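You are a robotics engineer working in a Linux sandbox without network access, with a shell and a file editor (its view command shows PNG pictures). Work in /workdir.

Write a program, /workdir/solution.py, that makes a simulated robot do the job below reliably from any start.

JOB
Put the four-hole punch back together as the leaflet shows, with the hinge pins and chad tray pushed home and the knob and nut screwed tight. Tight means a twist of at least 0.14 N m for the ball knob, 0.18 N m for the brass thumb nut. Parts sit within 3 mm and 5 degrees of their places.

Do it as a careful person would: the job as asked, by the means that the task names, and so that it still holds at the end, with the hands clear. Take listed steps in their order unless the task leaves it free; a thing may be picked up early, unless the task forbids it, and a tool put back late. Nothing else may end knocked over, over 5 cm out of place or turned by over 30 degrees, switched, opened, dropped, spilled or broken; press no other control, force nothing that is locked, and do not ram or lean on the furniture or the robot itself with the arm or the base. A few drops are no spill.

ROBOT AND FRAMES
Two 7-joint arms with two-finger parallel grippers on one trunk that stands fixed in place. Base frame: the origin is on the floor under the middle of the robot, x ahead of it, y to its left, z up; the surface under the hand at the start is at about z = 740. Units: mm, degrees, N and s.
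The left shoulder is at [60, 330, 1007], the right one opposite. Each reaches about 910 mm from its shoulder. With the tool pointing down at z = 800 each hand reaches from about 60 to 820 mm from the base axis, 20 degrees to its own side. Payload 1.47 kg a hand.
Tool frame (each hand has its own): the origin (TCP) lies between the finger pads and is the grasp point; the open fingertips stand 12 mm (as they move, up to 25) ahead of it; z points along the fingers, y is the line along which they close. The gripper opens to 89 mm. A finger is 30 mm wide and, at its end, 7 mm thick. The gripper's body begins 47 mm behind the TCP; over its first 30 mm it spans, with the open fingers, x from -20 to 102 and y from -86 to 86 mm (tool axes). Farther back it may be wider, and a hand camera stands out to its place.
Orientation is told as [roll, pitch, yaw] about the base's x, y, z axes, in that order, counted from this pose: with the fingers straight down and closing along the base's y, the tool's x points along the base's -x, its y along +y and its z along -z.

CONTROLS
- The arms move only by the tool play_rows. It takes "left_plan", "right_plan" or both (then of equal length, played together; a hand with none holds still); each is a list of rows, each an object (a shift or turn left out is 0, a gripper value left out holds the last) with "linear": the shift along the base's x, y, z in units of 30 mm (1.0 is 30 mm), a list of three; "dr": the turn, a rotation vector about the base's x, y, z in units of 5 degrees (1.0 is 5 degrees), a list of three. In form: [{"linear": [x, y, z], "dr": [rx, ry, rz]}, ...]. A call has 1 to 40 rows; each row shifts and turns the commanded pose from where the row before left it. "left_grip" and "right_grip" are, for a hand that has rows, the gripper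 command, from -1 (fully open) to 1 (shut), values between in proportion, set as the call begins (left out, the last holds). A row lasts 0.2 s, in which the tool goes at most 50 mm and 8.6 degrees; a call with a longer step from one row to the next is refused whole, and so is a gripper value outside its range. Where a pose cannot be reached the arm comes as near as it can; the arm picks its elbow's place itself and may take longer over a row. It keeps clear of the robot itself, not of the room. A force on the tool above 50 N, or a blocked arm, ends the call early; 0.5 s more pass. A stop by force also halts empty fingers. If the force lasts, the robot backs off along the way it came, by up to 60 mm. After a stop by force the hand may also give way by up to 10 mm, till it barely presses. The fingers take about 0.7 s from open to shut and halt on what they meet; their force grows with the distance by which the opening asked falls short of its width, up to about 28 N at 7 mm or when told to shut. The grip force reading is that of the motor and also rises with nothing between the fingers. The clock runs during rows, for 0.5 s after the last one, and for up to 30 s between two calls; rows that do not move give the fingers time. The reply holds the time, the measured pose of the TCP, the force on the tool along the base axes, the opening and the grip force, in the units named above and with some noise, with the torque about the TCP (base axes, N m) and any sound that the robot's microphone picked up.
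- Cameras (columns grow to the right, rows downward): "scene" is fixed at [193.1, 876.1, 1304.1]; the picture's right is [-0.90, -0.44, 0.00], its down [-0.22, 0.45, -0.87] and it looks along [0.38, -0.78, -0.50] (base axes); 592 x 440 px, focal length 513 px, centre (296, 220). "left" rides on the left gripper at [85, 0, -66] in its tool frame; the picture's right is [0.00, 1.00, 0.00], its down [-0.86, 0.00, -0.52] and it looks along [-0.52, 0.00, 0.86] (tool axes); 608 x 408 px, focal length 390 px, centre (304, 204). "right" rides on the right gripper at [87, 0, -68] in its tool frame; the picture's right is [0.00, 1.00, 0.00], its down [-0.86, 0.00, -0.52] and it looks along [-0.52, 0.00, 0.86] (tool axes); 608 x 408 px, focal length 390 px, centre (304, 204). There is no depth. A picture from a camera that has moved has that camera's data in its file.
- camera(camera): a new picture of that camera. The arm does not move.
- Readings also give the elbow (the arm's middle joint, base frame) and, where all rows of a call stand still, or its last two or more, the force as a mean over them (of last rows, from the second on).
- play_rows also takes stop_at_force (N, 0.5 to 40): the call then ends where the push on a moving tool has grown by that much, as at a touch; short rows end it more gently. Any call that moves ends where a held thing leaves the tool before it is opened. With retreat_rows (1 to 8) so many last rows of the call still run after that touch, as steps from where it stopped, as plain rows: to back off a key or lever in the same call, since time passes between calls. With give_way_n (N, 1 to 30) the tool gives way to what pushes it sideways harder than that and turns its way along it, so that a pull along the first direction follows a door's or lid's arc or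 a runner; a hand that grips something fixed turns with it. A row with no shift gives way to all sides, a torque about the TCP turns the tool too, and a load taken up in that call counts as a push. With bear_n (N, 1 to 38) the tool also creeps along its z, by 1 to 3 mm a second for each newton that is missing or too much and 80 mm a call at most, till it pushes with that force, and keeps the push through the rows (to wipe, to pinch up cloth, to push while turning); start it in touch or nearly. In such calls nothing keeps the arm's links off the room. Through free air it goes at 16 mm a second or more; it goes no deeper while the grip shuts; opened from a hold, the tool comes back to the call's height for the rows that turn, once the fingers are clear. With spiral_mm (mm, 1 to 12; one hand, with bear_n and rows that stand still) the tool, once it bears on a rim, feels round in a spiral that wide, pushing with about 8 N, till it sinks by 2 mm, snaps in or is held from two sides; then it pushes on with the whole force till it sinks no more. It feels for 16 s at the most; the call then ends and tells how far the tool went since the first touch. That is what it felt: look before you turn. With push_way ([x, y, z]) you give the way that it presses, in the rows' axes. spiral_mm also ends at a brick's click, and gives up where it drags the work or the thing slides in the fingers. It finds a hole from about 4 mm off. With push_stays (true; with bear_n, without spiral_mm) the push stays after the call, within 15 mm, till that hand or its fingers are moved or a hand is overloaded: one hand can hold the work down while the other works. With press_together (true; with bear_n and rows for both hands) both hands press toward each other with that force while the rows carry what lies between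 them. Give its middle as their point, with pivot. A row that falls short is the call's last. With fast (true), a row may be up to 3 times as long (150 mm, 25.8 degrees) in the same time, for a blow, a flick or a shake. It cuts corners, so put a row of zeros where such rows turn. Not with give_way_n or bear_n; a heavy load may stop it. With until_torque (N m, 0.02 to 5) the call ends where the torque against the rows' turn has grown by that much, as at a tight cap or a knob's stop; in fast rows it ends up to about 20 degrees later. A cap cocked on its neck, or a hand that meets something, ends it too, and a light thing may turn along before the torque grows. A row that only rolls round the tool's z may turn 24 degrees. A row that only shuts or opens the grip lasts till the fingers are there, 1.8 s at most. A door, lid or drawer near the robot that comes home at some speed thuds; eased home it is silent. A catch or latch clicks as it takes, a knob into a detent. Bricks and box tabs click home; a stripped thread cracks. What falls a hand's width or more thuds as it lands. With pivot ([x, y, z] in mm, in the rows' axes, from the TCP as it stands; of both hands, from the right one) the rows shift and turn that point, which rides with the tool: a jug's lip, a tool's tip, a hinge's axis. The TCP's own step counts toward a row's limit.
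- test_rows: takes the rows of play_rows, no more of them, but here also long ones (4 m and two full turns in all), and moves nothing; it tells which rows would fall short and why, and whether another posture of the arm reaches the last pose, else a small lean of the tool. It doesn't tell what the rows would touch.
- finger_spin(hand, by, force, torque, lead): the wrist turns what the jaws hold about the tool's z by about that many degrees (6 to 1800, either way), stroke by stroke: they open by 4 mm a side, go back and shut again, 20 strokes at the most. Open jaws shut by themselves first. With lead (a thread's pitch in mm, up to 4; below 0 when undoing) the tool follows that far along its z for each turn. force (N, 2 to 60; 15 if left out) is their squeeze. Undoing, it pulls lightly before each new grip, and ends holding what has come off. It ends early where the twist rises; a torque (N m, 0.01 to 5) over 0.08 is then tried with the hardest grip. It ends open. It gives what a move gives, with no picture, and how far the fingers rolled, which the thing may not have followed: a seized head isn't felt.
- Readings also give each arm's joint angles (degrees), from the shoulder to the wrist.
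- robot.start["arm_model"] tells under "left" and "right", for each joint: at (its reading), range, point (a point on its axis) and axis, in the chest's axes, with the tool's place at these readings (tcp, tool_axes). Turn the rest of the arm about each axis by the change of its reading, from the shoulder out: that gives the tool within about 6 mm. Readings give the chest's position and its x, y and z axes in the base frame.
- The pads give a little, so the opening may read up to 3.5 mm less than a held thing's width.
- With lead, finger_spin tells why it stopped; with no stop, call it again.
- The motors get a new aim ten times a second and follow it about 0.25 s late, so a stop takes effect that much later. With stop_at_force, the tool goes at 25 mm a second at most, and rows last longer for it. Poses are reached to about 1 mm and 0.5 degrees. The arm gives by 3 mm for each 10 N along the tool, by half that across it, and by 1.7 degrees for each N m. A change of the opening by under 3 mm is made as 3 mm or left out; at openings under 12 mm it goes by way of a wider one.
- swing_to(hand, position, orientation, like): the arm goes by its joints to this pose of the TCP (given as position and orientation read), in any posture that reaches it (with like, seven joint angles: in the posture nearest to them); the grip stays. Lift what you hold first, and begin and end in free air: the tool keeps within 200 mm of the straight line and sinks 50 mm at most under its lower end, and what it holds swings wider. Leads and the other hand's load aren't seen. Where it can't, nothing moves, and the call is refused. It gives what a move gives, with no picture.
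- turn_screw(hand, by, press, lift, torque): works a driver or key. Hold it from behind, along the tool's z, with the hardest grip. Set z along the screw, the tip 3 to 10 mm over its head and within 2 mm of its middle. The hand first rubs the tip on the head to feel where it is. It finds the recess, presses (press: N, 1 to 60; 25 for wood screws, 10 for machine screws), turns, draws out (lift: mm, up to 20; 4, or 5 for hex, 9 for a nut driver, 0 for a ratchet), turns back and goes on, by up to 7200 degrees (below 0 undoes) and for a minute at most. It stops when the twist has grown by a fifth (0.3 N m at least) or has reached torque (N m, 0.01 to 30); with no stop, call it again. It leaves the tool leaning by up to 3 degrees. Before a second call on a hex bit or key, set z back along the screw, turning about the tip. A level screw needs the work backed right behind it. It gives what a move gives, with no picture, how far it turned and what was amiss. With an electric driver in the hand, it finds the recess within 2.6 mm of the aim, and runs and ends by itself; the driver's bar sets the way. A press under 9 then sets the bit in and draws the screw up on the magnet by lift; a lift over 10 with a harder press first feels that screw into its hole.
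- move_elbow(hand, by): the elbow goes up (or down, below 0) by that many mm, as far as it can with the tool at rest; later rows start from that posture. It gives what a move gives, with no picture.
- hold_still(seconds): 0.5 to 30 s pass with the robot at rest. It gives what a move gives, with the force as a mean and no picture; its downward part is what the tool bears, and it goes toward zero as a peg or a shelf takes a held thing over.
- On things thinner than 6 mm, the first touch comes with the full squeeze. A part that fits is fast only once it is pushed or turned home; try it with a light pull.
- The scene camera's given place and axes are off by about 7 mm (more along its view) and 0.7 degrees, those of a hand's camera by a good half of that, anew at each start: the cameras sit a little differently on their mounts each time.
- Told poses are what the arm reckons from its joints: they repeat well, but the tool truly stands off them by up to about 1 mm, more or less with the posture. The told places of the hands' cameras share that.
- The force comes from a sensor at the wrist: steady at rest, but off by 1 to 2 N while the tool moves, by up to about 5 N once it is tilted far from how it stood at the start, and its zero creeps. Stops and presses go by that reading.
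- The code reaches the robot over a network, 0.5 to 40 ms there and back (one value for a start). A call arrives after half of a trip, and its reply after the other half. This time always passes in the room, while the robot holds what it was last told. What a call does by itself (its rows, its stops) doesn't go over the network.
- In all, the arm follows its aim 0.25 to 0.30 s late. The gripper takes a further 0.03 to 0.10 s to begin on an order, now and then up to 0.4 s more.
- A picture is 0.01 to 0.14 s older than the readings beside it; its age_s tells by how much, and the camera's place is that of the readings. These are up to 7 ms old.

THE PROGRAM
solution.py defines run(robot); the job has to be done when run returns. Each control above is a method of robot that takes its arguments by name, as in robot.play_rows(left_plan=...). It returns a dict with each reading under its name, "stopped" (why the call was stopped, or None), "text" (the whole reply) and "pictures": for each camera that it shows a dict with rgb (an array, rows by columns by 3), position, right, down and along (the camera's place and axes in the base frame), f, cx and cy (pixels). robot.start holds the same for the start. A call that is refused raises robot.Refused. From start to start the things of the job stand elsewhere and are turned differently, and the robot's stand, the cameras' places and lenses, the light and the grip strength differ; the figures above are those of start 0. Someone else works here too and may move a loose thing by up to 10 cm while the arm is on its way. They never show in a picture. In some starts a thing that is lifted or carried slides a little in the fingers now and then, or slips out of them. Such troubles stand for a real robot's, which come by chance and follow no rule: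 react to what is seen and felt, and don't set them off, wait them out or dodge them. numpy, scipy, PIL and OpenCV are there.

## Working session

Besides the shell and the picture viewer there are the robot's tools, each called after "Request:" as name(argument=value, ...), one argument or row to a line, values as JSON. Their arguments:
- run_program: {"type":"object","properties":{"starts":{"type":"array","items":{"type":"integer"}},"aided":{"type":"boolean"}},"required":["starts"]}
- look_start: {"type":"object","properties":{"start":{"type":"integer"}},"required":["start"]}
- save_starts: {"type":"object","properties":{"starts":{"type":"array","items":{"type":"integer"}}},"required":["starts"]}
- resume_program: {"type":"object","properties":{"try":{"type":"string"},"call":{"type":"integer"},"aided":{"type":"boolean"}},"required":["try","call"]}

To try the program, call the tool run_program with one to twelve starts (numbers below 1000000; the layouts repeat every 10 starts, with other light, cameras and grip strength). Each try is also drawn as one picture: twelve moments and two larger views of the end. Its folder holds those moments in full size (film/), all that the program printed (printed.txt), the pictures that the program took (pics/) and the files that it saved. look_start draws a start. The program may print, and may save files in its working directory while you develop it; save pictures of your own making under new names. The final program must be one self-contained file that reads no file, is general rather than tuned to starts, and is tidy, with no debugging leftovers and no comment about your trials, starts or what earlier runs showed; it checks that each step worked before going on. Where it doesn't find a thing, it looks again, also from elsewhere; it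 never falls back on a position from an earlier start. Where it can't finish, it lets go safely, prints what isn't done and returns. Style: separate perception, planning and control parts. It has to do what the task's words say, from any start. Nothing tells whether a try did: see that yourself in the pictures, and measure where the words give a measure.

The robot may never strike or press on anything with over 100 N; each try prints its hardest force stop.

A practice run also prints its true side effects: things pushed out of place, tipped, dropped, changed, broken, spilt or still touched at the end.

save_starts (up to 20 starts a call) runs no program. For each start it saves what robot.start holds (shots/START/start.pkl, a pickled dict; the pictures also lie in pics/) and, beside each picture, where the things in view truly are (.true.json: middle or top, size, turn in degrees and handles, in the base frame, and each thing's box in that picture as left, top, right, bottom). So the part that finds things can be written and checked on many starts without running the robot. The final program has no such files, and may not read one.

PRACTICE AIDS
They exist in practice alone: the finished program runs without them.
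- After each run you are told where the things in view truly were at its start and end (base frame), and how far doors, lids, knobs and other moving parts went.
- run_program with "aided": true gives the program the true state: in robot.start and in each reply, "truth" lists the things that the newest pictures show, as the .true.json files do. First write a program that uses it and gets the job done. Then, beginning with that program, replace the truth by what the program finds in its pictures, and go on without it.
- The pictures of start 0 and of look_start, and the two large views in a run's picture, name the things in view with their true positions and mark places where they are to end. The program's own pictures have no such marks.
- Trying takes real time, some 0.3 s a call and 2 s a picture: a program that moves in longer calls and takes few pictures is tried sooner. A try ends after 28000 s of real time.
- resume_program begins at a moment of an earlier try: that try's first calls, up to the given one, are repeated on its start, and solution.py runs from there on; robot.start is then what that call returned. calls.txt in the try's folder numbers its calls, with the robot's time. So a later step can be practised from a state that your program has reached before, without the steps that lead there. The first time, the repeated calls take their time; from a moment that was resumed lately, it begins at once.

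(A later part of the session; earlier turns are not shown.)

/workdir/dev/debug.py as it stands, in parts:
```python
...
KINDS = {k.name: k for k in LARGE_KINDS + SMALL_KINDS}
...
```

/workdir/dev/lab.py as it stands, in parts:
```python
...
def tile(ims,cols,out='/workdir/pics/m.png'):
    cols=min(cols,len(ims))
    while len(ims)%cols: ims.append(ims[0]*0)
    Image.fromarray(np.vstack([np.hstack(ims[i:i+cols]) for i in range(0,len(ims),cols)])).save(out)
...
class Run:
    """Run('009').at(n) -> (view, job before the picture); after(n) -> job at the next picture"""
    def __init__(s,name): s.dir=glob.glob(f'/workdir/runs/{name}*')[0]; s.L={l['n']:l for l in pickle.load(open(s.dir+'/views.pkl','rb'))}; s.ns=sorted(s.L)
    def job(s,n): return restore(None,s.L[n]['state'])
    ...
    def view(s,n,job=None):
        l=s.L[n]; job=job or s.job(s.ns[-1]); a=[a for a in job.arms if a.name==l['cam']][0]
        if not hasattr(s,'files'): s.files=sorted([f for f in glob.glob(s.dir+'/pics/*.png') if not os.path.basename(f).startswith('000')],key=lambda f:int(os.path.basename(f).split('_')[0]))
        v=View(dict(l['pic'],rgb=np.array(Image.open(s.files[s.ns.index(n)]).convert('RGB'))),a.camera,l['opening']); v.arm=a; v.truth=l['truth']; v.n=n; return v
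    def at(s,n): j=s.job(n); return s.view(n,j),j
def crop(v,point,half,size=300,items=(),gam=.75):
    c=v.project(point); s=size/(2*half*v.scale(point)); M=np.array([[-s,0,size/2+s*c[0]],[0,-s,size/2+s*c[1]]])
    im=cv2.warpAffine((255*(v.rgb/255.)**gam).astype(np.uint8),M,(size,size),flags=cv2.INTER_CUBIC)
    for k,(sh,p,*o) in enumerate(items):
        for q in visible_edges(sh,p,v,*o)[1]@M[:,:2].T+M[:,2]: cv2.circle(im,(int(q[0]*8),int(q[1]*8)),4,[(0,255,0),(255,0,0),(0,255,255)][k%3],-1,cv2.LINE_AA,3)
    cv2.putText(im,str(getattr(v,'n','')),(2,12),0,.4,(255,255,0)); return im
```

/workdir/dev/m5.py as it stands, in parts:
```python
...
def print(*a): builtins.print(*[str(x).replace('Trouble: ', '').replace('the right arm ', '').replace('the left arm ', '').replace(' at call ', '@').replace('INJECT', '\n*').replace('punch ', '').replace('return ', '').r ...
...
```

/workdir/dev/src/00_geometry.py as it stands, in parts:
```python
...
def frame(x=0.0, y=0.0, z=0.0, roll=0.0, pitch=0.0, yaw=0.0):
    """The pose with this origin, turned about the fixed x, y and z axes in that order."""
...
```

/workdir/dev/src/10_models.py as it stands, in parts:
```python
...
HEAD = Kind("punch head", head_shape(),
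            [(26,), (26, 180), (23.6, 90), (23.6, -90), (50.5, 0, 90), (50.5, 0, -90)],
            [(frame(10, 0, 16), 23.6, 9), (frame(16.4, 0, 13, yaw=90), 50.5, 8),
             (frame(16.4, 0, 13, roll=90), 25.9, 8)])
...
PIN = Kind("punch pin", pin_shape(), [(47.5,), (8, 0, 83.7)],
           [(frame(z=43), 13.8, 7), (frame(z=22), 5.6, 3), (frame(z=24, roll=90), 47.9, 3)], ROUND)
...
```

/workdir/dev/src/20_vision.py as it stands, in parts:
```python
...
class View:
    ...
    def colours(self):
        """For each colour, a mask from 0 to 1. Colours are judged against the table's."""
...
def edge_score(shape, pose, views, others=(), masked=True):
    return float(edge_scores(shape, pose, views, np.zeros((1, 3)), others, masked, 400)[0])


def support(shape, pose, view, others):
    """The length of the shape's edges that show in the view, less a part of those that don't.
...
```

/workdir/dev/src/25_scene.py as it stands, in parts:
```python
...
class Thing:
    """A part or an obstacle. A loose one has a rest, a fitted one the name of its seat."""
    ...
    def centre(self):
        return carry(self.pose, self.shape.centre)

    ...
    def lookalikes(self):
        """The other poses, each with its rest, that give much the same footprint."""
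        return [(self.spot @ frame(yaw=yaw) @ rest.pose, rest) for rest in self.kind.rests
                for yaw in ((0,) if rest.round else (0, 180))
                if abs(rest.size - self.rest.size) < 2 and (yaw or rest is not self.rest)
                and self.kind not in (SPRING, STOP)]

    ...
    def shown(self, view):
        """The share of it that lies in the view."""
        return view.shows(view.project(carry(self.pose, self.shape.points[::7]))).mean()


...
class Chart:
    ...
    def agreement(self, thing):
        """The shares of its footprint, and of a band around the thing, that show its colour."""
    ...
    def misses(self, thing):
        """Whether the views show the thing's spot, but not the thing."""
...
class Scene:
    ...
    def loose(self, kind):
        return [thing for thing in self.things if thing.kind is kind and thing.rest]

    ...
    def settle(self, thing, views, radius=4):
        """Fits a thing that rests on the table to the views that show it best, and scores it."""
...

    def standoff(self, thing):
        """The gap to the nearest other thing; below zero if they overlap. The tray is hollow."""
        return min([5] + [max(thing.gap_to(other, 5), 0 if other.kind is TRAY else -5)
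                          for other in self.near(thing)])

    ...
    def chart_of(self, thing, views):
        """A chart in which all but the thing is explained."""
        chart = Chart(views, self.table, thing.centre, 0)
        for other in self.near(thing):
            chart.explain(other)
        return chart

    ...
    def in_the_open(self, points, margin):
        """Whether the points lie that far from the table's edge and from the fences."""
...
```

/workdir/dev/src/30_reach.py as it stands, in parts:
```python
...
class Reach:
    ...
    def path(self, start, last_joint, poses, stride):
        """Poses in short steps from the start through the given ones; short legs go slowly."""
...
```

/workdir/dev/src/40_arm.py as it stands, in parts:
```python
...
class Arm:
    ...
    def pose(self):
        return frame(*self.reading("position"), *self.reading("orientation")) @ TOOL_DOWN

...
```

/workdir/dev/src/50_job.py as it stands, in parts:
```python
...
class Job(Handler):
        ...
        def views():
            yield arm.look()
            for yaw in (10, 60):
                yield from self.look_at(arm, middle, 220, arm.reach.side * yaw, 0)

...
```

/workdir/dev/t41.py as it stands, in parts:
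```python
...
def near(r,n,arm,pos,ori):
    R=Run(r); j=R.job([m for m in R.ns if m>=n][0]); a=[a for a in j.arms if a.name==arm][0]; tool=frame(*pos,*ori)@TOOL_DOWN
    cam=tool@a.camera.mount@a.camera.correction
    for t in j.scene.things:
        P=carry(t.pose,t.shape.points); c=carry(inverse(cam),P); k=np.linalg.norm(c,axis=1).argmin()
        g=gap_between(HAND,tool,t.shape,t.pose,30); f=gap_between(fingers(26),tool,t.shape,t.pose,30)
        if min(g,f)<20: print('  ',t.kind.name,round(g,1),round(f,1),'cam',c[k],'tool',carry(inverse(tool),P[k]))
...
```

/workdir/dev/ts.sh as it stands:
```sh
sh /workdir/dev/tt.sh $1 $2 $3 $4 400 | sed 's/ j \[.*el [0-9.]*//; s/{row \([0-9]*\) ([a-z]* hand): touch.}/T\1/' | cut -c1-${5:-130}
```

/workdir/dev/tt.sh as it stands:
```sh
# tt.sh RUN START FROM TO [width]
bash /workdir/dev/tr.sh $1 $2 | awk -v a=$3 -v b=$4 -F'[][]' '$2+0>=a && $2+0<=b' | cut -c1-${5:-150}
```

```bash
cd /workdir/dev; cat > t45.py <<'E'
exec(open("lab.py").read())
ims=[]
for name,ns in (('035_start120',(165,179)),('035_start129',(152,))):
    R=Run(name)
    for n in ns:
        v,j=R.at(n); sc=j.scene
        th=min(sc.loose(HEAD),key=lambda t:np.linalg.norm(t.centre-j.focus))
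        print(name,n,'rest',HEAD.rests.index(th.rest),th.centre,round(th.score,2))
        sc.settle(th,[v],radius=8)
        print('  thought',HEAD.rests.index(th.rest),round(th.score,2),round(support(th.shape,th.pose,v,sc.near(th)),1))
        ims.append(crop(v,th.centre,42,230))
        ims.append(crop(v,th.centre,42,230,[(th.shape,th.pose)]))
        for th.pose,th.rest in th.lookalikes():
            sc.settle(th,[v])
            print('  alt',HEAD.rests.index(th.rest),round(th.score,2),round(support(th.shape,th.pose,v,sc.near(th)),1), th.pose[:3,0],th.pose[:3,2])
tile(ims,6)
E
python t45.py; sh ts.sh 035 129 100 175 150 | grep -v ' [rl] [0-9]* '; sed -n '/^HEAD/,/^SPRING/p' src/10_models.py
```

```text
035_start120 165 rest 3 [ 536.49 -297.61  751.77] 0.5
  thought 3 0.47 84.6
  alt 0 0.28 12.4 [ 0.62 -0.78  0.  ] [ 0. -0.  1.]
  alt 0 0.28 15.7 [-0.61  0.79  0.  ] [ 0. -0.  1.]
  alt 1 0.23 12.0 [ 0.64 -0.77  0.  ] [-0. -0. -1.]
  alt 1 0.18 -6.2 [-0.57  0.82  0.  ] [ 0.  0. -1.]
  alt 2 0.28 15.3 [ 0.63 -0.78  0.  ] [-0.78 -0.63  0.  ]
  alt 2 0.33 40.9 [-0.62  0.78  0.  ] [0.78 0.62 0.  ]
  alt 3 0.24 4.5 [-0.63  0.78  0.  ] [-0.78 -0.63  0.  ]
035_start120 179 rest 3 [ 536.34 -297.48  751.77] 0.43
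  thought 3 0.5 91.3
  alt 0 0.27 10.4 [ 0.63 -0.78  0.  ] [ 0. -0.  1.]
  alt 0 0.28 14.2 [-0.62  0.78  0.  ] [ 0. -0.  1.]
  alt 1 0.21 12.1 [ 0.64 -0.77  0.  ] [-0. -0. -1.]
  alt 1 0.22 -8.2 [-0.63  0.78  0.  ] [ 0.  0. -1.]
  alt 2 0.3 20.3 [ 0.63 -0.78  0.  ] [-0.78 -0.63  0.  ]
  alt 2 0.34 41.7 [-0.63  0.77  0.  ] [0.77 0.63 0.  ]
  alt 3 0.25 3.3 [-0.65  0.76  0.  ] [-0.76 -0.65  0.  ]
035_start129 152 rest 0 [ 530.04 -440.43  747.64] 0.62
  thought 0 0.03 -72.0
  alt 0 0.04 -77.2 [0.72 0.7  0.  ] [0. 0. 1.]
  alt 1 0.03 -59.6 [-0.66 -0.75  0.  ] [-0.  0. -1.]
  alt 1 0.03 -65.4 [0.66 0.75 0.  ] [ 0. -0. -1.]
  alt 2 0.04 -42.3 [-0.67 -0.74  0.  ] [-0.74  0.67  0.  ]
  alt 2 0.04 -51.8 [0.72 0.69 0.  ] [ 0.69 -0.72  0.  ]
  alt 3 0.04 -46.6 [-0.72 -0.69  0.  ] [ 0.69 -0.72  0.  ]
  alt 3 0.05 -46.4 [0.66 0.75 0.  ] [-0.75  0.66  0.  ]
[100] confirms punch head [ 0.07 -0.23 0. 0. 0. 0.23] 0.68 True
[107] TROUBLE
[107] ===== recover 107
[117] update 3s bed(590,-95)0/0.28 stan(777,-102)0/0.71 tray(368,-327)0/0.63 plat(440,175)0/0.70 rack(651,225)0/0.82 head(543,-326)0/0.59 pin(364,-1)0
[117] look_for punch head False [(0.24,[462.0,-541.0,746.0],3,0),(0.06,[462.0,-541.0,746.0],2,0)]
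[135] update 1s bed(590,-95)0/0.63 stan(777,-102)0/0.71 tray(368,-327)0/0.63 plat(440,175)0/0.70 rack(651,225)0/0.82 pin(364,-1)0/0.50 pin(469,-18)0/0
[135] look_for punch head False [(-0.21,[413.0,-152.0,746.0],3,0),(-0.21,[705.0,-71.0,746.0],3,0)]
[144] update 1s bed(590,-95)0/0.60 stan(777,-102)0/0.71 tray(368,-327)0/0.63 plat(440,175)0/0.70 rack(651,225)0/0.82 pin(364,-1)0/0.50 stop(414,-44)0/
[144] look_for punch head False [(-0.16,[693.0,-194.0,746.0],3,0),(-0.17,[693.0,-194.0,746.0],2,0)]
[144] ===== punch head 2
[148] pick punch head [ 530.04 -440.43 747.64] right 2.0 [ 0. 0. -140.25] [ 0. 0. -5.06] [10. 0. 31.88]
[152] confirms punch head [-3.54 1.55 0. 0. 0. 9.04] 0.03 False
[152] TROUBLE
[152] ===== recover 152
[162] update 4s bed(590,-95)0/0.61 stan(777,-102)0/0.71 tray(368,-327)0/0.63 plat(440,175)0/0.70 rack(651,225)0/0.82 pin(364,-1)0/0.50 stop(414,-44)0/
[162] look_for punch head False [(-0.01,[689.0,-313.0,746.0],2,0),(-0.04,[686.0,-314.0,748.0],0,0)]
[171] look_for punch head False [(-0.19,[785.0,-556.0,807.0],3,45),(-0.19,[772.0,-562.0,818.0],1,44)]
HEAD_HEIGHT, SPRING_LENGTH, PIN_SHANK = 26.0, 22.0, 38.3
HINGE_X, HINGE_Z = 42.0, 93.9
POST_INSIDE, POST_OUTSIDE = 140.6, 150.8
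LEDGE_TOP = 79.3
STUD_X, STUD_Y, STUD_TOP = -25.0, 160.5, 54.0
BED_FRONT, SLOT_FLOOR = -50.0, 6.0
RULER = box((-50, -37), (-156, 156), (BED_TOP - 0.1, BED_TOP))
RACK_HOLES, RACK_TOP = (-66.1, -22.0, 22.0, 66.1), 25.0
STAND_DEPTH, FENCE_HEIGHT = 202.0, 180.0
BOARD = Shape([Solid(carry(frame(4.5, 0, 85.3, pitch=29.5),
                           box((0, 5), (-210, 210), (0, 300)).corners))], step=6)
TAB_END = -23.3
THREAD = 6.4  # the knob and the nut slide down their studs to this far from home
KNOB_X, LEVER_THICK, LEVER_BORE = -108.0, 5.0, 14.0


def bed_shape():
    solids = [box((BED_FRONT, 61), (-177.1, 177.1), (3.7, BED_TOP), "purple"),
              box((42.5, 47.6), (-133.2, 133.2), (BED_TOP, 33.5), "purple"),
              box((-43.8, -6.2), (173.3, 177.1), (BED_TOP, 30.3), "purple"),
              lathe([(3, BED_TOP), (3, STUD_TOP - 1), (2, STUD_TOP)],
                    at=frame(STUD_X, STUD_Y), sides=12)]
    marks = outline([(BED_FRONT, -135, 3.7), (BED_FRONT, 135, 3.7),
                     (BED_FRONT, 135, 19.8), (BED_FRONT, -135, 19.8)], (-1, 0, 0))
    for side in (1, -1):
        inside, outside = side * POST_INSIDE, side * POST_OUTSIDE
        solids += [box((26.3, 59.4), (inside, outside), (BED_TOP, 104.5), "purple"),
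                   box((44, 59.8), (side * 133.2, inside), (BED_TOP, LEDGE_TOP), "purple"),
                   box((52.4, 59.8), (side * 133.2, inside), (LEDGE_TOP, 87.3), "purple")]
        marks += rim(3.1, frame(HINGE_X, inside, HINGE_Z, roll=90 * side))
        marks += rim(3.1, frame(HINGE_X, outside, HINGE_Z, roll=-90 * side))
    for y in DIES:
        solids.append(lathe([(3.9, BED_TOP), (3.9, 41.5), (2.4, 43)],
                            at=frame(DOWEL_X, y), sides=12))
        marks += rim(6, frame(0, y, BED_TOP)) + rim(2.9, frame(0, y, BED_TOP))
    return Shape(solids, marks, step=4)


def head_shape():
    return Shape([box((-8.8, 41.7), (-11.8, 11.8), (3, HEAD_HEIGHT), "grey"),
                  box((12.1, 41.7), (-11.8, 11.8), (0, 3))],
                 rim(6.25, frame(z=HEAD_HEIGHT)) + rim(4.1, frame(DOWEL_X, 0, HEAD_HEIGHT))
                 + rim(3.3, frame(z=3, roll=180)) + rim(4.1, frame(DOWEL_X, roll=180)))


def spring_shape():
    return Shape([lathe([(5.6, 0), (5.6, SPRING_LENGTH)], "yellow")], step=1.2)


def pin_shape():
    return Shape([lathe([(2.2, 0), (2.8, 1.2), (2.8, PIN_SHANK)], "steel", sides=16),
                  lathe([(6.9, PIN_SHANK), (6.9, 47), (6, 47.9)], "steel")], step=1.5)


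def lever_shape():
    solids = [box((-49.8, 9.5), (-139.6, 139.6), (0, 4.4), "grey"),
              box((-125.1, -49.8), (-24.2, 24.2), (0, 4.4), "grey"),
              box((-37.4, -26.8), (-100, 100), (4.4, 19.6), "grey"),
              lathe([(2.8, 4.4), (2.8, 21)], at=frame(KNOB_X), sides=12)]
    marks = []
    for side in (1, -1):
        solids.append(box((-9.4, 9.4), (side * 126.7, side * 139.6), (4.4, 22.6), "grey"))
        marks += rim(3, frame(0, side * 126.7, LEVER_BORE, roll=90 * side))
        marks += rim(3, frame(0, side * 139.6, LEVER_BORE, roll=-90 * side))
    return Shape(solids, marks, step=4)


def hinge_pin_shape():
    axis = frame(pitch=90)
    return Shape([lathe([(8.55, -20), (8.55, 0)], "red", axis, sides=8),
                  lathe([(2.9, 0), (2.9, 22), (1.6, 24)], None, axis, sides=12)], step=1.5)


def knob_shape():
    angles = np.radians(np.arange(-80, 81, 16))
    ball = zip(18.2 * np.cos(angles), 26.3 + 14.5 * np.sin(angles))
    return Shape([lathe(ball, "dark"), lathe([(9.7, 0), (9.7, 16)], "dark")])


def stop_shape():
    return Shape([box((-17.8, 17.8), (-11.8, 11.8), (0, 13.8), "yellow")],
                 rim(3.1, frame(z=13.8)) + rim(3.1, frame(roll=180)))


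def nut_shape():
    return Shape([lathe([(12.3, 3), (12.3, 14.9)], "yellow"), lathe([(7, 0), (7, 3)], "yellow")],
                 rim(3.15, frame(z=14.9)) + rim(3.15, frame(roll=180)))


def tray_shape():
    return Shape([box((0, 63), (-133.7, 133.7), (0, 13.2), "dark"),
                  box((-2.5, 0), (-139.5, 139.5), (0, 17.2), "dark"),
                  box((TAB_END, -2.5), (-5.8, 5.8), (1, 21), "dark")], step=4)


def rack_shape():
    marks = [edge for y in RACK_HOLES for edge in rim(3.2, frame(0, y, RACK_TOP))]
    return Shape([box((-19.9, 19.9), (-87.7, 87.7), (0, RACK_TOP), "yellow")], marks, step=4)


def stand_shape(slip=np.eye(4)):
    """The stand, with the leaflet's board so far off its middle."""
    return Shape([box((0, STAND_DEPTH), (-225, 225), (65, 79.5), "any"),
                  Solid(carry(slip, BOARD.corners), "any")]
                 + [box((0, STAND_DEPTH), (side * 205, side * 225), (0, 65), "any")
                    for side in (1, -1)], step=6)


class Rest:
    """A way for a shape to rest on the table, and the height at which its colour shows."""

    def __init__(self, shape, level, roll=0.0, pitch=0.0):
        turned = frame(roll=roll, pitch=pitch)
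        patches = [carry(turned, solid.corners) for solid in shape.solids if solid.colour]
        middle = (np.vstack(patches).min(0) + np.vstack(patches).max(0))[:2] / 2
        self.pose = shifted(turned, [*-middle, -carry(turned, shape.corners)[:, 2].min()])
        self.patches = [Solid((patch - [*middle, 0]) * [1, 1, 0.001]) for patch in patches]
        self.level = level
        extents = [np.ptp(np.vstack(patches) @ way) for way in circle(1)]
        self.round, self.size = np.ptp(extents) < 0.5, max(extents)

    def yaws(self, step):
        return np.arange(0, 1 if self.round else 180 if len(self.patches) == 1 else 360, step)


class Kind:
    """A sort of thing.

    rests   each as (level, roll, pitch); the usual one comes first
    grips   each as (a frame whose y is the closing line, width, depth between the pads)
    twins   the moves that leave it the same
    """

    def __init__(self, name, shape, rests, grips=(), twins=(np.eye(4),)):
        self.name, self.shape, self.grips = name, shape, grips
        self.rests = [Rest(shape, *rest) for rest in rests]
        self.twins = np.array(twins)
        self.round = len(twins) >= len(ROUND)
        self.large = bool(shape.radius > 60)


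ROUND = [frame(yaw=yaw) for yaw in range(0, 360, 15)]
BED = Kind("bed", bed_shape(), [(22,)])
STAND = Kind("leaflet stand", stand_shape(), [(70,)])
RACK = Kind("rack", rack_shape(), [(18,)])
TRAY = Kind("chad tray", tray_shape(), [(9,)],
            [(frame(-16, 0, 13), 11.6, 7), (frame(30.2, 0, 8, yaw=90), 65.5, 5)])
LEVER = Kind("lever plate", lever_shape(), [(3,)], [(frame(-32.1, 0, 14, yaw=90), 12, 7)])
HEAD = Kind("punch head", head_shape(),
            [(26,), (26, 180), (23.6, 90), (23.6, -90), (50.5, 0, 90), (50.5, 0, -90)],
            [(frame(10, 0, 16), 23.6, 9), (frame(16.4, 0, 13, yaw=90), 50.5, 8),
             (frame(16.4, 0, 13, roll=90), 25.9, 8)])
SPRING = Kind("return spring", spring_shape(), [(11,), (5.6, 0, 90)],
```

View /workdir/pics/m.png

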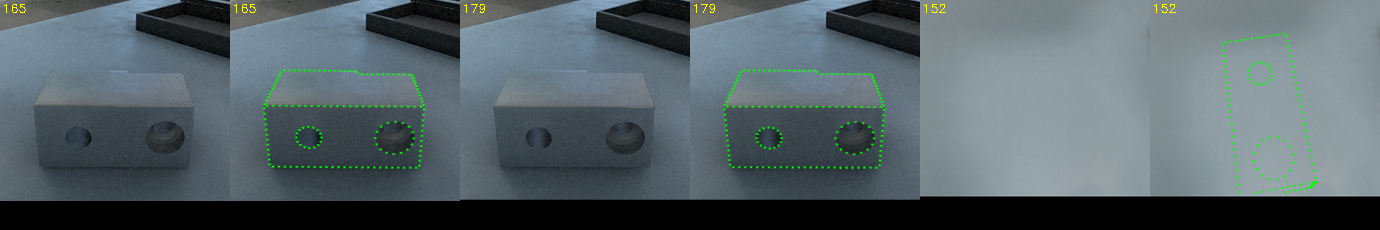

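```bash
cd /workdir/dev; sh ts.sh 035 129 100 1400 170 | grep -v ' [rl] [0-9]* ' | grep -v update | cut -c1-150 | head -70; sh ts.sh 035 129 103 117 170 | head -12;  grep update ../runs/035_start129/trace.txt | head -3 | tr ' ' '\n' | grep -i 'head\|\[' | tr '\n' ' '; cat debug.py | head -150
```

```text
[100] confirms punch head [ 0.07 -0.23 0. 0. 0. 0.23] 0.68 True
[107] TROUBLE
[107] ===== recover 107
[117] look_for punch head False [(0.24,[462.0,-541.0,746.0],3,0),(0.06,[462.0,-541.0,746.0],2,0)]
[135] look_for punch head False [(-0.21,[413.0,-152.0,746.0],3,0),(-0.21,[705.0,-71.0,746.0],3,0)]
[144] look_for punch head False [(-0.16,[693.0,-194.0,746.0],3,0),(-0.17,[693.0,-194.0,746.0],2,0)]
[144] ===== punch head 2
[148] pick punch head [ 530.04 -440.43 747.64] right 2.0 [ 0. 0. -140.25] [ 0. 0. -5.06] [10. 0. 31.88]
[152] confirms punch head [-3.54 1.55 0. 0. 0. 9.04] 0.03 False
[152] TROUBLE
[152] ===== recover 152
[162] look_for punch head False [(-0.01,[689.0,-313.0,746.0],2,0),(-0.04,[686.0,-314.0,748.0],0,0)]
[171] look_for punch head False [(-0.19,[785.0,-556.0,807.0],3,45),(-0.19,[772.0,-562.0,818.0],1,44)]
[189] look_for punch head False [(-0.21,[704.0,-78.0,746.0],3,0),(-0.21,[705.0,-69.0,746.0],2,0)]
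[198] look_for punch head False [(-0.16,[693.0,-202.0,746.0],2,0),(-0.19,[693.0,-204.0,746.0],3,0)]
[198] ===== punch head 2
[202] pick punch head [ 458.25 -384.8 747.64] right 2.3 [ 0. 0. -114.74] [ 0. 0. -5.06] [10. 0. 31.88]
[206] confirms punch head [ 0.51 0.43 0. 0. 0. -0.51] 0.67 True
[214] held [ 0.02 -0.07 0.02] [-0. -0.17 -0.04] 0.74
[217] held [-0.01 0.01 0.1 ] [ 0. -0.17 -0.04] 0.75
[217] refit [-0.11 0.24 -0.03 0. 0. 0.03] 0.75
[217] insert [ 592.5 -135.87 792.83] [-0. 0.33 -5.11]
[226] shortfall punch head 2 [1. 0.73]
[226] ===== punch head 3
[230] pick punch head [ 543.92 -325.67 747.64] right 2.7 [ 0. 0. 94.13] [ 0. 0. -5.03] [10. 0. 31.88]
[235] confirms punch head [-0.12 -0.56 0. 0. 0. 0.06] 0.69 True
[244] held [ 0.04 -0.01 -0.15] [ 0.01 0.02 -0.03] 0.72
[247] held [ 0.03 -0.04 0.03] [ 0.01 -0.04 -0.04] 0.74
[247] refit [-0.15 -0.14 0.3 0. 0. -0.01] 0.72
[247] insert [598.13 -56.23 792.45] [ 0.02 -0.08 -5.11]
[252] shortfall punch head 3 [-1. 0.62]
[252] ===== punch head 4
[262] look_for punch head False [(-0.2,[408.0,-131.0,760.0],5,0),(-0.21,[408.0,-133.0,760.0],4,0)]
[295] look_for punch head False [(-0.15,[721.0,88.0,746.0],3,0),(-0.17,[460.0,169.0,751.0],2,0)]
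[304] look_for punch head False [(-0.14,[732.0,46.0,724.0],1,46),(-0.15,[733.0,49.0,723.0],1,45)]
[315] look_for punch head False [(-0.0,[702.0,-59.0,760.0],5,0),(-0.03,[701.0,-64.0,746.0],3,0)]
[327] look_for punch head False [(-0.06,[825.0,209.0,797.0],0,37),(-0.09,[846.0,217.0,811.0],0,42)]
[336] look_for punch head False [(0.02,[555.0,535.0,760.0],4,0),(-0.03,[554.0,538.0,746.0],2,0)]
[345] look_for punch head False [(-0.09,[507.0,541.0,749.0],5,14),(-0.15,[514.0,540.0,751.0],5,15)]
[356] look_for punch head False [(0.03,[873.0,264.0,784.0],0,37),(-0.0,[851.0,271.0,770.0],0,34)]
[365] look_for punch head False [(0.0,[449.0,620.0,760.0],5,0),(-0.01,[747.0,493.0,746.0],3,0)]
[374] look_for punch head False [(-0.14,[513.0,545.0,750.0],4,22),(-0.16,[513.0,536.0,766.0],4,44)]
[383] look_for punch head False [(-0.23,[369.0,-1.0,746.0],2,0),(-0.23,[372.0,-2.0,748.0],0,0)]
[394] look_for punch head False [(-0.16,[396.0,-281.0,746.0],3,0),(-0.16,[363.0,1.0,746.0],3,0)]
[403] look_for punch head False [(-0.19,[389.0,-359.0,746.0],3,0),(-0.19,[391.0,-162.0,748.0],1,0)]
[412] look_for punch head False [(-0.02,[462.0,-545.0,750.0],3,24),(-0.1,[455.0,-543.0,743.0],2,25)]
[421] look_for punch head False [(-0.05,[455.0,-535.0,774.0],1,51),(-0.07,[444.0,-560.0,787.0],4,35)]
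[430] look_for punch head False [(0.2,[461.0,-541.0,746.0],3,0),(0.11,[461.0,-540.0,746.0],2,0)]
[439] look_for punch head False [(0.18,[461.0,-542.0,746.0],3,0),(0.18,[461.0,-542.0,746.0],3,0)]
[458] look_for punch head False [(0.04,[553.0,-261.0,748.0],0,0),(0.04,[611.0,-265.0,748.0],1,0)]
[497] look_for punch head False [(0.21,[461.0,-541.0,746.0],3,0),(0.04,[461.0,-541.0,746.0],2,0)]
[103] 156.5 r 6 {5} [503.8,-521.5,766.2] [0.0,0.1,120.6] F [-0.6,0.0,0.1] w 39.6 0.1 
[104] 157.7 r 1 {g: 1.0} [503.8,-521.4,766.2] [0.0,0.1,120.9] F [-0.2,-0.2,0.4] w 24.1 23.3 
[105] 158.8 r 3 [504.0,-521.8,791.6] [0.0,0.1,120.9] F [0.4,-0.3,-2.2] w 24.1 22.5 
[107] 160.8 r 40 [444.5,-516.4,818.1] [-0.1,0.2,120.9] F [-0.2,-0.2,-0.6] w 0.0 18.5 {row 7 (right hand): the held thing left the tool; the commanded pose is now the meas
[107] TROUBLE
[107] ===== recover 107
[109] 167.0 r 27 [439.2,-511.4,975.5] [0.0,20.0,-45.0] F [0.5,-0.2,0.1] w 0.0 19.2 
[110] 168.4 r 1 {g: -1.0} [439.2,-511.3,975.5] [0.0,20.0,-45.1] F [0.7,-0.1,0.1] w 88.6 0.1 
[113] 170.8 r 8 [400.2,-438.4,958.1] [0.3,-0.1,-60.3] F [-0.2,-0.6,0.0] w 88.6 0.1 
[116] 174.1 r 12 [494.5,-467.2,964.9] [0.0,5.2,-135.0] F [-0.3,-0.1,0.0] w 88.6 0.0 
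[117] update 3s bed(590,-95)0/0.28 stan(777,-102)0/0.71 tray(368,-327)0/0.63 plat(440,175)0/0.70 rack(651,225)0/0.82 head(543,-326)0/0.59 pin(364,-1)0/0.50 pin(469,-18)0/
[117] look_for punch head False [(0.24,[462.0,-541.0,746.0],3,0),(0.06,[462.0,-541.0,746.0],2,0)]
[60] head(499,-516)0/0.57 head(543,-326)0/0.59 head(661,-438)0/0.57 head(530,-440)0/0.59 [117] head(543,-326)0/0.59 head(530,-440)0/0.62 [135] head(530,-440)0/0.62 head(544,-325)0/0.58 

# ---------------------------------------------------------------- development harness
import pickle, base64, time, traceback
np.set_printoptions(precision=2, suppress=True, linewidth=200)
N = [0]; VLOG = []; STATES = {}; TRACE = open('trace.txt', 'w')
def T(*a, p=print): p(f'[{N[0]}]', *a, file=TRACE, flush=True)
def six(M): return np.r_[M[:3, 3], Rotation.from_matrix(M[:3, :3]).as_euler('xyz', degrees=True)]
KINDS = {k.name: k for k in LARGE_KINDS + SMALL_KINDS}
_call = Link.call
def call(self, control, **a):
    r = _call(self, control, **a); N[0] += 1
    h = a.get('hand') or a.get('camera') or ('left' if 'left_plan' in a else 'right')
    if control == 'camera':
        VLOG.append(dict(n=N[0], cam=h, pic={k: v for k, v in r['pictures'][h].items() if k != 'rgb'}, opening=self.readings[h + '_width'], truth=r.get('truth'), state=snap(JOB[0])))
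    elif control == 'test_rows':
        if 'short' in r['text']: T('TEST', r['text'][-170:])
    else:
        extra = {k: v for k, v in r.items() if not k.startswith(('left_', 'right_', 'chest', 'left joints', 'right joints', 'stopped in')) and k not in ('t', 'text', 'pictures', 'truth') and v}
        if 'stopped' in extra: extra['stopped'] = extra['stopped'].replace("the force on the tool changed by as much as was asked; the commanded pose now lies on the row's line, as far along as the tool got", 'touch')
        a = {k: np.round(v, 2).tolist() if isinstance(v, (float, list)) and not k.endswith('plan') else v for k, v in a.items()}
        T(r.get('t'), control[:6], h[0], len(a.get(h + '_plan', [])), {k: v for k, v in a.items() if not k.endswith('plan')} or '', r[h + '_position'], r[h + '_orientation'], 'F', r[h + '_force'], 'M', r[h + '_moment'], 'w', r[h + '_width'], r[h + '_finger_force'], 'j', np.round(r[h + '_joint angles'])[[0, 1, 3, 6]].astype(int).tolist(), 'el', r[h + '_elbow'][2], extra or '')
    return r
Link.call = call
def snap(job):
    th = lambda t: (t.kind.name, t.pose.copy(), t.kind.rests.index(t.rest) if t.rest else None, t.seat, t.score, t.shape.solids[1].corners if t.kind is STAND else None if t.kind.name in KINDS else t.shape.corners)
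    sc = job.scene
    return dict(n=N[0], done=list(job.done), focus=getattr(job, 'focus', None), things=sc and [th(t) for t in sc.things], outline=sc and sc.table_outline, wall=sc and sc.wall, table=sc and sc.table,
                arms=[dict({k: list(v) if k == 'setbacks' else v and tuple(v) if k == 'grasp' else v for k, v in vars(a).items() if k not in ('link', 'reach', 'camera', 'load', 'last_view')}, shoulder=a.reach.shoulder, cam=dict(vars(a.camera)), load=a.load and th(a.load)) for a in job.arms])
def restore(robot, st):
    def th(n, p, r, place, score, corners):
        k = KINDS.get(n) or Kind(n, Shape([Solid(corners)], step=8), [])
        t = Thing(k, p, None if r is None else k.rests[r]); t.seat = place; t.score = score
        if k is STAND and corners is not None: t.shape = Shape([s if i != 1 else Solid(corners, 'any') for i, s in enumerate(k.shape.solids)], step=6)
        return t
    job = Job.__new__(Job); job.link = robot and Link(robot); job.arms = []
    for d in st['arms']:
        d = dict(d); a = Arm.__new__(Arm); a.link = job.link; a.reach = Reach(d.pop('shoulder')); a.camera = Camera.__new__(Camera); vars(a.camera).update(d.pop('cam'))
        a.way_out = None; a.berth = tool_pose((330, 480 * a.reach.side, 1050), 60 * a.reach.side); a.setbacks = []; vars(a).update(d); a.resting = d.get('resting'); a.grasp = Grasp(*(d.get('grasp') or (0, d['held'], 0, frame(z=18)))); a.load = a.load and th(*a.load); job.arms.append(a)
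    things = [th(*t) for t in st['things']]; job.scene = sc = Scene(things[0]); sc.things = things; sc.table_outline = st['outline']; sc.table = st['table']; sc.wall = st['wall'] if 'wall' in st else (sc.loose(STAND) or [sc.bed])[0].pose @ frame(207)
    sc.fences = [t for t in things if t.kind.name not in KINDS]; job.planner = Planner(sc, job.arms); N[0] = st['n']; job.done = st.get('done'); job.focus = st.get('focus'); job.inspected = []
    return job
def wrap_method(cls, name, before=None, after=None):
    f = getattr(cls, name)
    def g(self, *a, **k):
        x = before and before(self, *a, **k); t = time.process_time(); r = f(self, *a, **k)
        if after: after(self, x, r, time.process_time() - t, *a, **k)
        return r
    setattr(cls, name, g)
JOB = [None]
def mark(label): STATES[label] = snap(JOB[0]); T('=====', label)
for _m in ('install', 'start_tray'): wrap_method(Job, _m, lambda j, seat: mark(seat.name))
for _m in ('tighten', 'push_home'): wrap_method(Job, _m, lambda j, seat: mark('finish ' + seat.name))
wrap_method(Job, 'recover', lambda j: (T('TROUBLE'), print(f' at call {N[0]}'), mark(f'recover {N[0]}')))
wrap_method(Job, 'pick', lambda j, th, r: T('pick', th.kind.name, th.centre, r.arm.name, round(r.cost, 1), tool_angles(r.pick), tool_angles(r.put), r.grasp.held[:3, 3]))
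wrap_method(Scene, 'refit', lambda s, *r: s.bed.pose, lambda s, x, r, t, *q: T('refit', six(inverse(x) @ s.bed.pose), round(s.bed.score, 2)))
wrap_method(Job, 'study_load', lambda j, a: a.held, lambda j, x, r, t, a: T('held', a.held[:3, 3] - x[:3, 3], turn_between(x, a.held), round(a.load.score, 2)))
wrap_method(Scene, 'confirms', lambda s, th, v: th.pose, lambda s, x, r, t, th, v: T('confirms', th.kind.name, six(inverse(x) @ th.pose), round(th.score, 2), r))
wrap_method(Scene, 'shortfall', None, lambda s, x, r, t, seat, v: T('shortfall', seat.name, np.round(r, 2)))
wrap_method(Scene, 'update', None, lambda s, x, r, t, *a: T('update %.0fs' % t, ' '.join('%s(%d,%d)%d/%.2f' % (t.kind.name.split()[-1][:4], *t.centre[:2], t.kind.rests.index(t.rest), t.score) for t in s.things if t.rest)))
wrap_method(Job, 'insert', lambda j, a, tool, *r, **k: T('insert', tool[:3, 3], tool_angles(tool)))
_cal = calibrate
def calibrate(v, s, p):
    r = _cal(v, s, p); T('calibrate', six(p), six(r), round(edge_score(s, r, v), 2)); return r
wrap_method(Scene, 'admit_best', None, lambda s, x, r, t, g, c: g and T('look_for', g[0].kind.name, r, [(round(th.evidence, 2), th.centre.round().tolist(), th.kind.rests.index(th.rest), round(angle_between(th.spot[:3, 2], UP))) for th in sorted(g, key=lambda th: -th.score)[:2]]))
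wrap_method(Planner, 'drag', None, lambda s, x, r, t, th: (T('drag %.0fs' % t, th.centre, r and (r[0].name, tool_angles(r[1]), r[2])), r and print(f'DRAG@{N[0]}')))
wrap_method(Scene, 'shows_fitted', None, lambda s, x, r, t, seat, *a: r or T('NOT FITTED', seat.name))
wrap_method(Job, 'choose', None, lambda s, x, r, t, *a: r[1] and (r[1].rest or t > 5) and T('stopover %.0fs' % t, r[1].rest and r[0].kind.rests.index(r[1].rest)))
def run(robot):
    try:
        if STATE: JOB[0] = restore(robot, pickle.loads(base64.b64decode(STATE)))
        else: JOB[0] = Job(robot)
        main(JOB[0])
    except Exception: print(traceback.format_exc()[-(70 if 'Lost' in traceback.format_exc() else 600):])
    finally:
        pickle.dump(VLOG, open('views.pkl', 'wb')); pickle.dump(STATES, open('states.pkl', 'wb'))
```

```bash
cd /workdir/dev; cat > t46.py <<'E'
exec(open("lab.py").read())
ims=[]
R=Run('035_start129')
for last in (117,430,439):
    k=R.ns.index(last); j=R.job(last); sc=j.scene
    V=[R.view(n,j) for n in R.ns[k-2:k+1]]
    best=None
    for yaw in range(0,360,12):
        th=Thing(HEAD,frame(461.5,-541,sc.table,yaw=yaw)@HEAD.rests[3].pose,HEAD.rests[3])
        s=edge_score(HEAD.shape,th.pose,V)
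        if best is None or s>best[0]: best=(s,th)
    th=best[1]; sc.settle(th,V)
    for p,r in th.lookalikes():
        t2=Thing(HEAD,p,r); sc.settle(t2,V)
        if t2.score>th.score: th=t2
    ch=sc.chart_of(th,V)
    print(last,th.centre,round(th.score,2),'agree',ch.agreement(th),'standoff',sc.standoff(th),'shown',[th.shown(v) for v in V],'open',sc.in_the_open(th.centre[None],6))
    for v in V:
        ims.append(crop(v,th.centre,70,150,[(th.shape,th.pose)]))
    for v in V:
        rgb=v.rgb; v.rgb=np.uint8(np.dstack([v.colours['grey']]*3)*255); ims.append(crop(v,th.centre,70,150)); v.rgb=rgb
tile(ims,6)
E
python t46.py; sed -n '/^class View/,/^def visible_edges/p' src/20_vision.py
```

```text
117 [ 461.5  -541.44  746.44] 0.59 agree [0.99 0.29] standoff 5 shown [np.float64(1.0), np.float64(1.0), np.float64(1.0)] open True
430 [ 461.32 -541.08  746.44] 0.55 agree [0.98 0.32] standoff 5 shown [np.float64(1.0), np.float64(0.660377358490566), np.float64(0.9245283018867925)] open True
439 [ 461.11 -541.5   746.44] 0.53 agree [0.98 0.29] standoff 5 shown [np.float64(1.0), np.float64(1.0), np.float64(1.0)] open True
class View:
    """One picture of a hand camera."""

    def __init__(self, picture, camera, opening):
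        self.rgb = np.asarray(picture["rgb"])
        self.camera, self.opening = camera, opening
        self.told = camera.told_pose(picture)
        self.tool = self.told @ inverse(camera.mount)
        self.focal = picture["f"]
        self.middle = np.array([picture["cx"], picture["cy"]]) - 0.5
        self.edge_maps, self.wiped = {}, np.zeros(self.rgb.shape[:2], np.uint8)

    @property
    def pose(self):
        return self.told @ self.camera.correction

    @property
    def eye(self):
        return self.pose[:3, 3]

    def project(self, points):
        local = carry(inverse(self.pose), points)
        return local[..., :2] / np.maximum(local[..., 2:], 5.0) * self.focal + self.middle

    def on_level(self, pixels, z):
        """Where the rays through the pixels meet the level z."""
        flat = (np.asarray(pixels, float) - self.middle) / self.focal
        rays = np.concatenate([flat, np.ones_like(flat[..., :1])], -1) @ self.pose[:3, :3].T
        return self.eye + rays * (z - self.eye[2]) / np.minimum(rays[..., 2:], -1e-3)

    def scale(self, point):
        """Pixels per mm at that point."""
        return self.focal / max(carry(inverse(self.pose), point)[2], 30.0)

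    def cover(self, solids, pose):
        """A mask of the pixels that the solids cover."""
        mask = np.zeros(self.rgb.shape[:2], np.uint8)
        for solid in solids:
            corners = carry(pose, solid.corners)
            if ((corners - self.eye) @ self.pose[:3, 2]).max() > 5:
                pixels = np.round(self.project(corners) * 8).astype(np.int32)
                cv2.fillConvexPoly(mask, cv2.convexHull(pixels), 1, shift=3)
        return mask

    def shows(self, pixels):
        """Which pixel positions lie in the picture and not on the fingers."""
        return sample(self.clear, pixels) > 0 if len(pixels) else np.zeros(0, bool)

    def learn_table(self):
        """Takes the table's colour, for this camera, from the strip in front of the robot."""
        pixels = self.project(grid(400, 8) * [0.25, 1, 0] + [400, 0, USUAL_TABLE])
        self.camera.table_tones = np.median(sample(self.tones, pixels[self.shows(pixels)]), 0)

    @cached_property
    def clear(self):
        mask = 1 - cv2.dilate(self.cover(jaws(round(self.opening)), self.tool), disc(3))
        mask[:3], mask[-3:], mask[:, :3], mask[:, -3:] = 0, 0, 0, 0
        return mask

    @cached_property
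    def channels(self):
        """Brightness and two colour differences, scaled to a common exposure."""
        rgb = self.rgb.astype(np.float32)
        r, g, b = cv2.split(rgb * np.float32(130 / max(np.percentile(rgb[::4, ::4], 75), 50)))
        return cv2.merge([(r + g + b) / 3, 0.7 * (r - b), 0.9 * (g - (r + b) / 2)])

    @cached_property
    def tones(self):
        """Lightness, warmth and magenta cast, as logarithms."""
        r, g, b = cv2.split(np.log(cv2.GaussianBlur(self.rgb.astype(np.float32), (0, 0), 1) + 6))
        return cv2.merge([(r + g + b) / 3, r - b, (r + b) / 2 - g])

    @cached_property
    def colours(self):
        """For each colour, a mask from 0 to 1. Colours are judged against the table's."""
        light, warm, magenta = cv2.split(self.tones - self.camera.table_tones)
        purple = (magenta > 0.2) & (warm < 0.15)
        red = (warm > 0.45) & (magenta > 0.12)
        yellow = (warm > 0.45) & ~red
        plain = ~(purple | red | yellow)
        dark = plain & ((light < -1.2) | (light < -0.55) & (warm > 0.05))
        grey = np.maximum(plain * np.clip((warm - 0.08) / 0.08, 0, 1), dark)
        glare = (self.rgb[..., :2].min(2) > 0.93 * self.rgb.max()) & (light > 0.3)
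        busy = np.uint8(cv2.morphologyEx(light, cv2.MORPH_GRADIENT, disc(1)) > 0.12)
        steel = np.maximum(grey, plain * cv2.morphologyEx(busy, cv2.MORPH_CLOSE, disc(2)))
        masks = {"purple": purple, "red": red, "yellow": np.maximum(yellow, 0.5 * glare),
                 "dark": dark, "grey": grey, "steel": steel, "any": np.maximum(grey, ~plain)}
        return {name: mask.astype(np.float32) for name, mask in masks.items()}

    @cached_property
    def coils(self):
        """Yellowness with the gaps between a spring's coils closed."""
        r, g, b = cv2.split(cv2.GaussianBlur(self.rgb.astype(np.float32), (0, 0), 0.7))
        yellow = np.clip(((r + g) / 2 - b) / (r + g + b + 30) * 300, 0, 25) * 3
        return cv2.morphologyEx(yellow, cv2.MORPH_CLOSE, disc(7))[..., None]

    @cached_property
    def blurred_coils(self):
        return cv2.GaussianBlur(self.coils, (0, 0), 2)

    @cached_property
    def matte(self):
        """The channels without the narrow streaks of glare that lie on polished steel."""
        light, warm, green = cv2.split(self.channels)
        return cv2.merge([cv2.morphologyEx(light, cv2.MORPH_OPEN, disc(3)), 2 * warm, green])

    def directions(self, image):
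        """The edge directions in the image of that name, less the edges that were wiped."""
        if image not in self.edge_maps:
            found = edge_directions(getattr(self, image))
            self.edge_maps[image] = found * (1 - self.wiped[..., None])
        return self.edge_maps[image]


def edge_directions(image):
    """Edge directions as doubled-angle vectors, near unit length on any clear edge."""
    smooth = cv2.GaussianBlur(image, (0, 0), 0.8)
    gx = np.atleast_3d(cv2.Sobel(smooth, cv2.CV_32F, 1, 0, scale=1 / 8))
    gy = np.atleast_3d(cv2.Sobel(smooth, cv2.CV_32F, 0, 1, scale=1 / 8))
    xx, yy, xy = (cv2.GaussianBlur((a * b).sum(2), (0, 0), 0.7)
                  for a, b in ((gx, gx), (gy, gy), (gx, gy)))
    energy = xx + yy
    norm = 0.5 * energy + 0.5 * cv2.dilate(energy, disc(2)) + 3 * np.median(energy) + 3
    return cv2.merge([(xx - yy) / norm, 2 * xy / norm])


def visible_edges(shape, pose, view, others=(), masked=True):
```

View /workdir/pics/m.png

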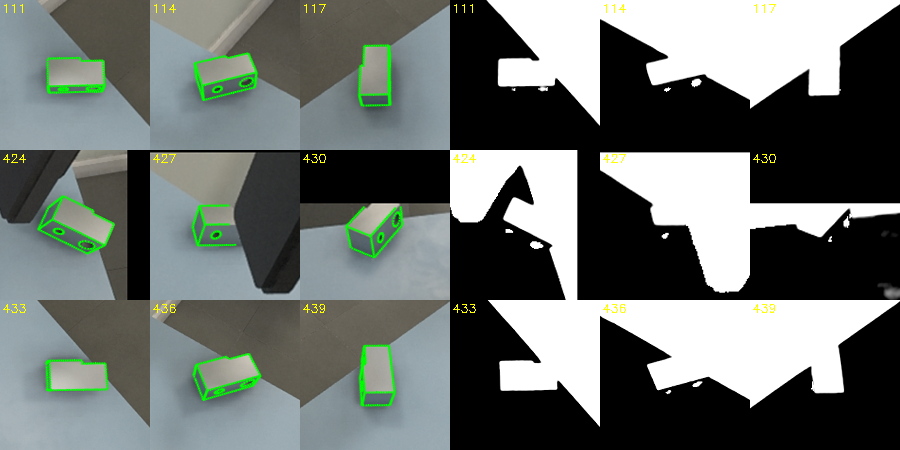

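```bash
cd /workdir/dev; cat > t47.py <<'E'
exec(open("lab.py").read())
import re
rows=[]
for d in sorted(glob.glob('/workdir/runs/03[0-9]_*')+glob.glob('/workdir/runs/02[7-9]_*')):
    if not os.path.exists(d+'/views.pkl'): continue
    tr=open(d+'/trace.txt').read().split('\n')
    R=None
    for i,l in enumerate(tr):
        m=re.match(r'\[(\d+)\] confirms (.*) \[.*\] (\S+) (\w+)',l)
        if not m: continue
        n=int(m[1]); kind=KINDS[m[2]]; score=float(m[3]); ev=score-(0.22 if kind is PIN else .35)
        if ev>0.16 or ev<-0.1: continue
        tr_after=any('TROUBLE' in x for x in tr[i:i+9])
        try:
            R=R or Run(os.path.basename(d)); v,j=R.at(n); sc=j.scene
            th=min(sc.loose(kind),key=lambda t:np.linalg.norm(t.centre-j.focus))
            sc.settle(th,[v],radius=8); ch=sc.chart_of(th,[v])
            ms=ch.misses(th)
            if ms or m[4]=='False' or tr_after: print(os.path.basename(d),n,kind.name,kind.rests.index(th.rest),'ev %.2f'%th.evidence,ch.agreement(th),ms,m[4],'TROUBLE' if tr_after else '',th.centre.round())
        except Exception as e: print(d,n,repr(e)[:50])
E
timeout 550 python t47.py
```

```text
027_start76 607 chad tray 0 ev -0.06 [1.   0.99] True False TROUBLE [200. 284. 747.]
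027_start76 641 chad tray 0 ev -0.06 [1.   0.92] True False TROUBLE [199. 306. 747.]
030_start85 527 return spring 1 ev 0.26 [0.83 0.  ] False False TROUBLE [444. 172. 748.]
030_start85 541 return spring 1 ev 0.26 [0.81 0.  ] False False TROUBLE [444. 172. 748.]
030_start85 569 return spring 1 ev 0.26 [0.8 0. ] False False TROUBLE [444. 172. 748.]
030_start85 583 return spring 1 ev 0.25 [0.81 0.  ] False False TROUBLE [444. 172. 748.]
030_start85 1238 punch pin 1 ev 0.12 [0.87 0.19] False True TROUBLE [347. 768. 747.]
030_start85 1283 punch pin 1 ev 0.04 [0.59 0.08] False True TROUBLE [343. 815. 747.]
030_start87 892 lever plate 0 ev 0.01 [1.   0.36] True False TROUBLE [ 421. -155.  753.]
030_start87 928 lever plate 0 ev 0.02 [1.   0.48] True False TROUBLE [ 425. -155.  753.]
030_start87 964 lever plate 0 ev 0.03 [1.   0.47] True False TROUBLE [ 425. -155.  753.]
030_start87 1027 lever plate 0 ev -0.00 [1.   0.43] True False TROUBLE [ 424. -156.  753.]
030_start87 1063 lever plate 0 ev -0.01 [0.99 0.41] True False  [ 422. -152.  753.]
030_start87 1270 chad tray 0 ev 0.01 [0.99 0.44] True False TROUBLE [ 408. -149.  753.]
033_start114 373 punch pin 1 ev -0.06 [0.48 0.11] False False TROUBLE [389. 693. 746.]
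033_start114 392 punch pin 1 ev 0.03 [0.61 0.05] False True TROUBLE [473. 716. 746.]
033_start114 418 punch pin 1 ev 0.10 [0.89 0.19] False True TROUBLE [475. 663. 746.]
035_start120 165 punch head 3 ev 0.12 [0.16 0.  ] True False TROUBLE [ 536. -298.  752.]
035_start120 179 punch head 3 ev 0.15 [0.16 0.  ] True False TROUBLE [ 536. -298.  752.]
```

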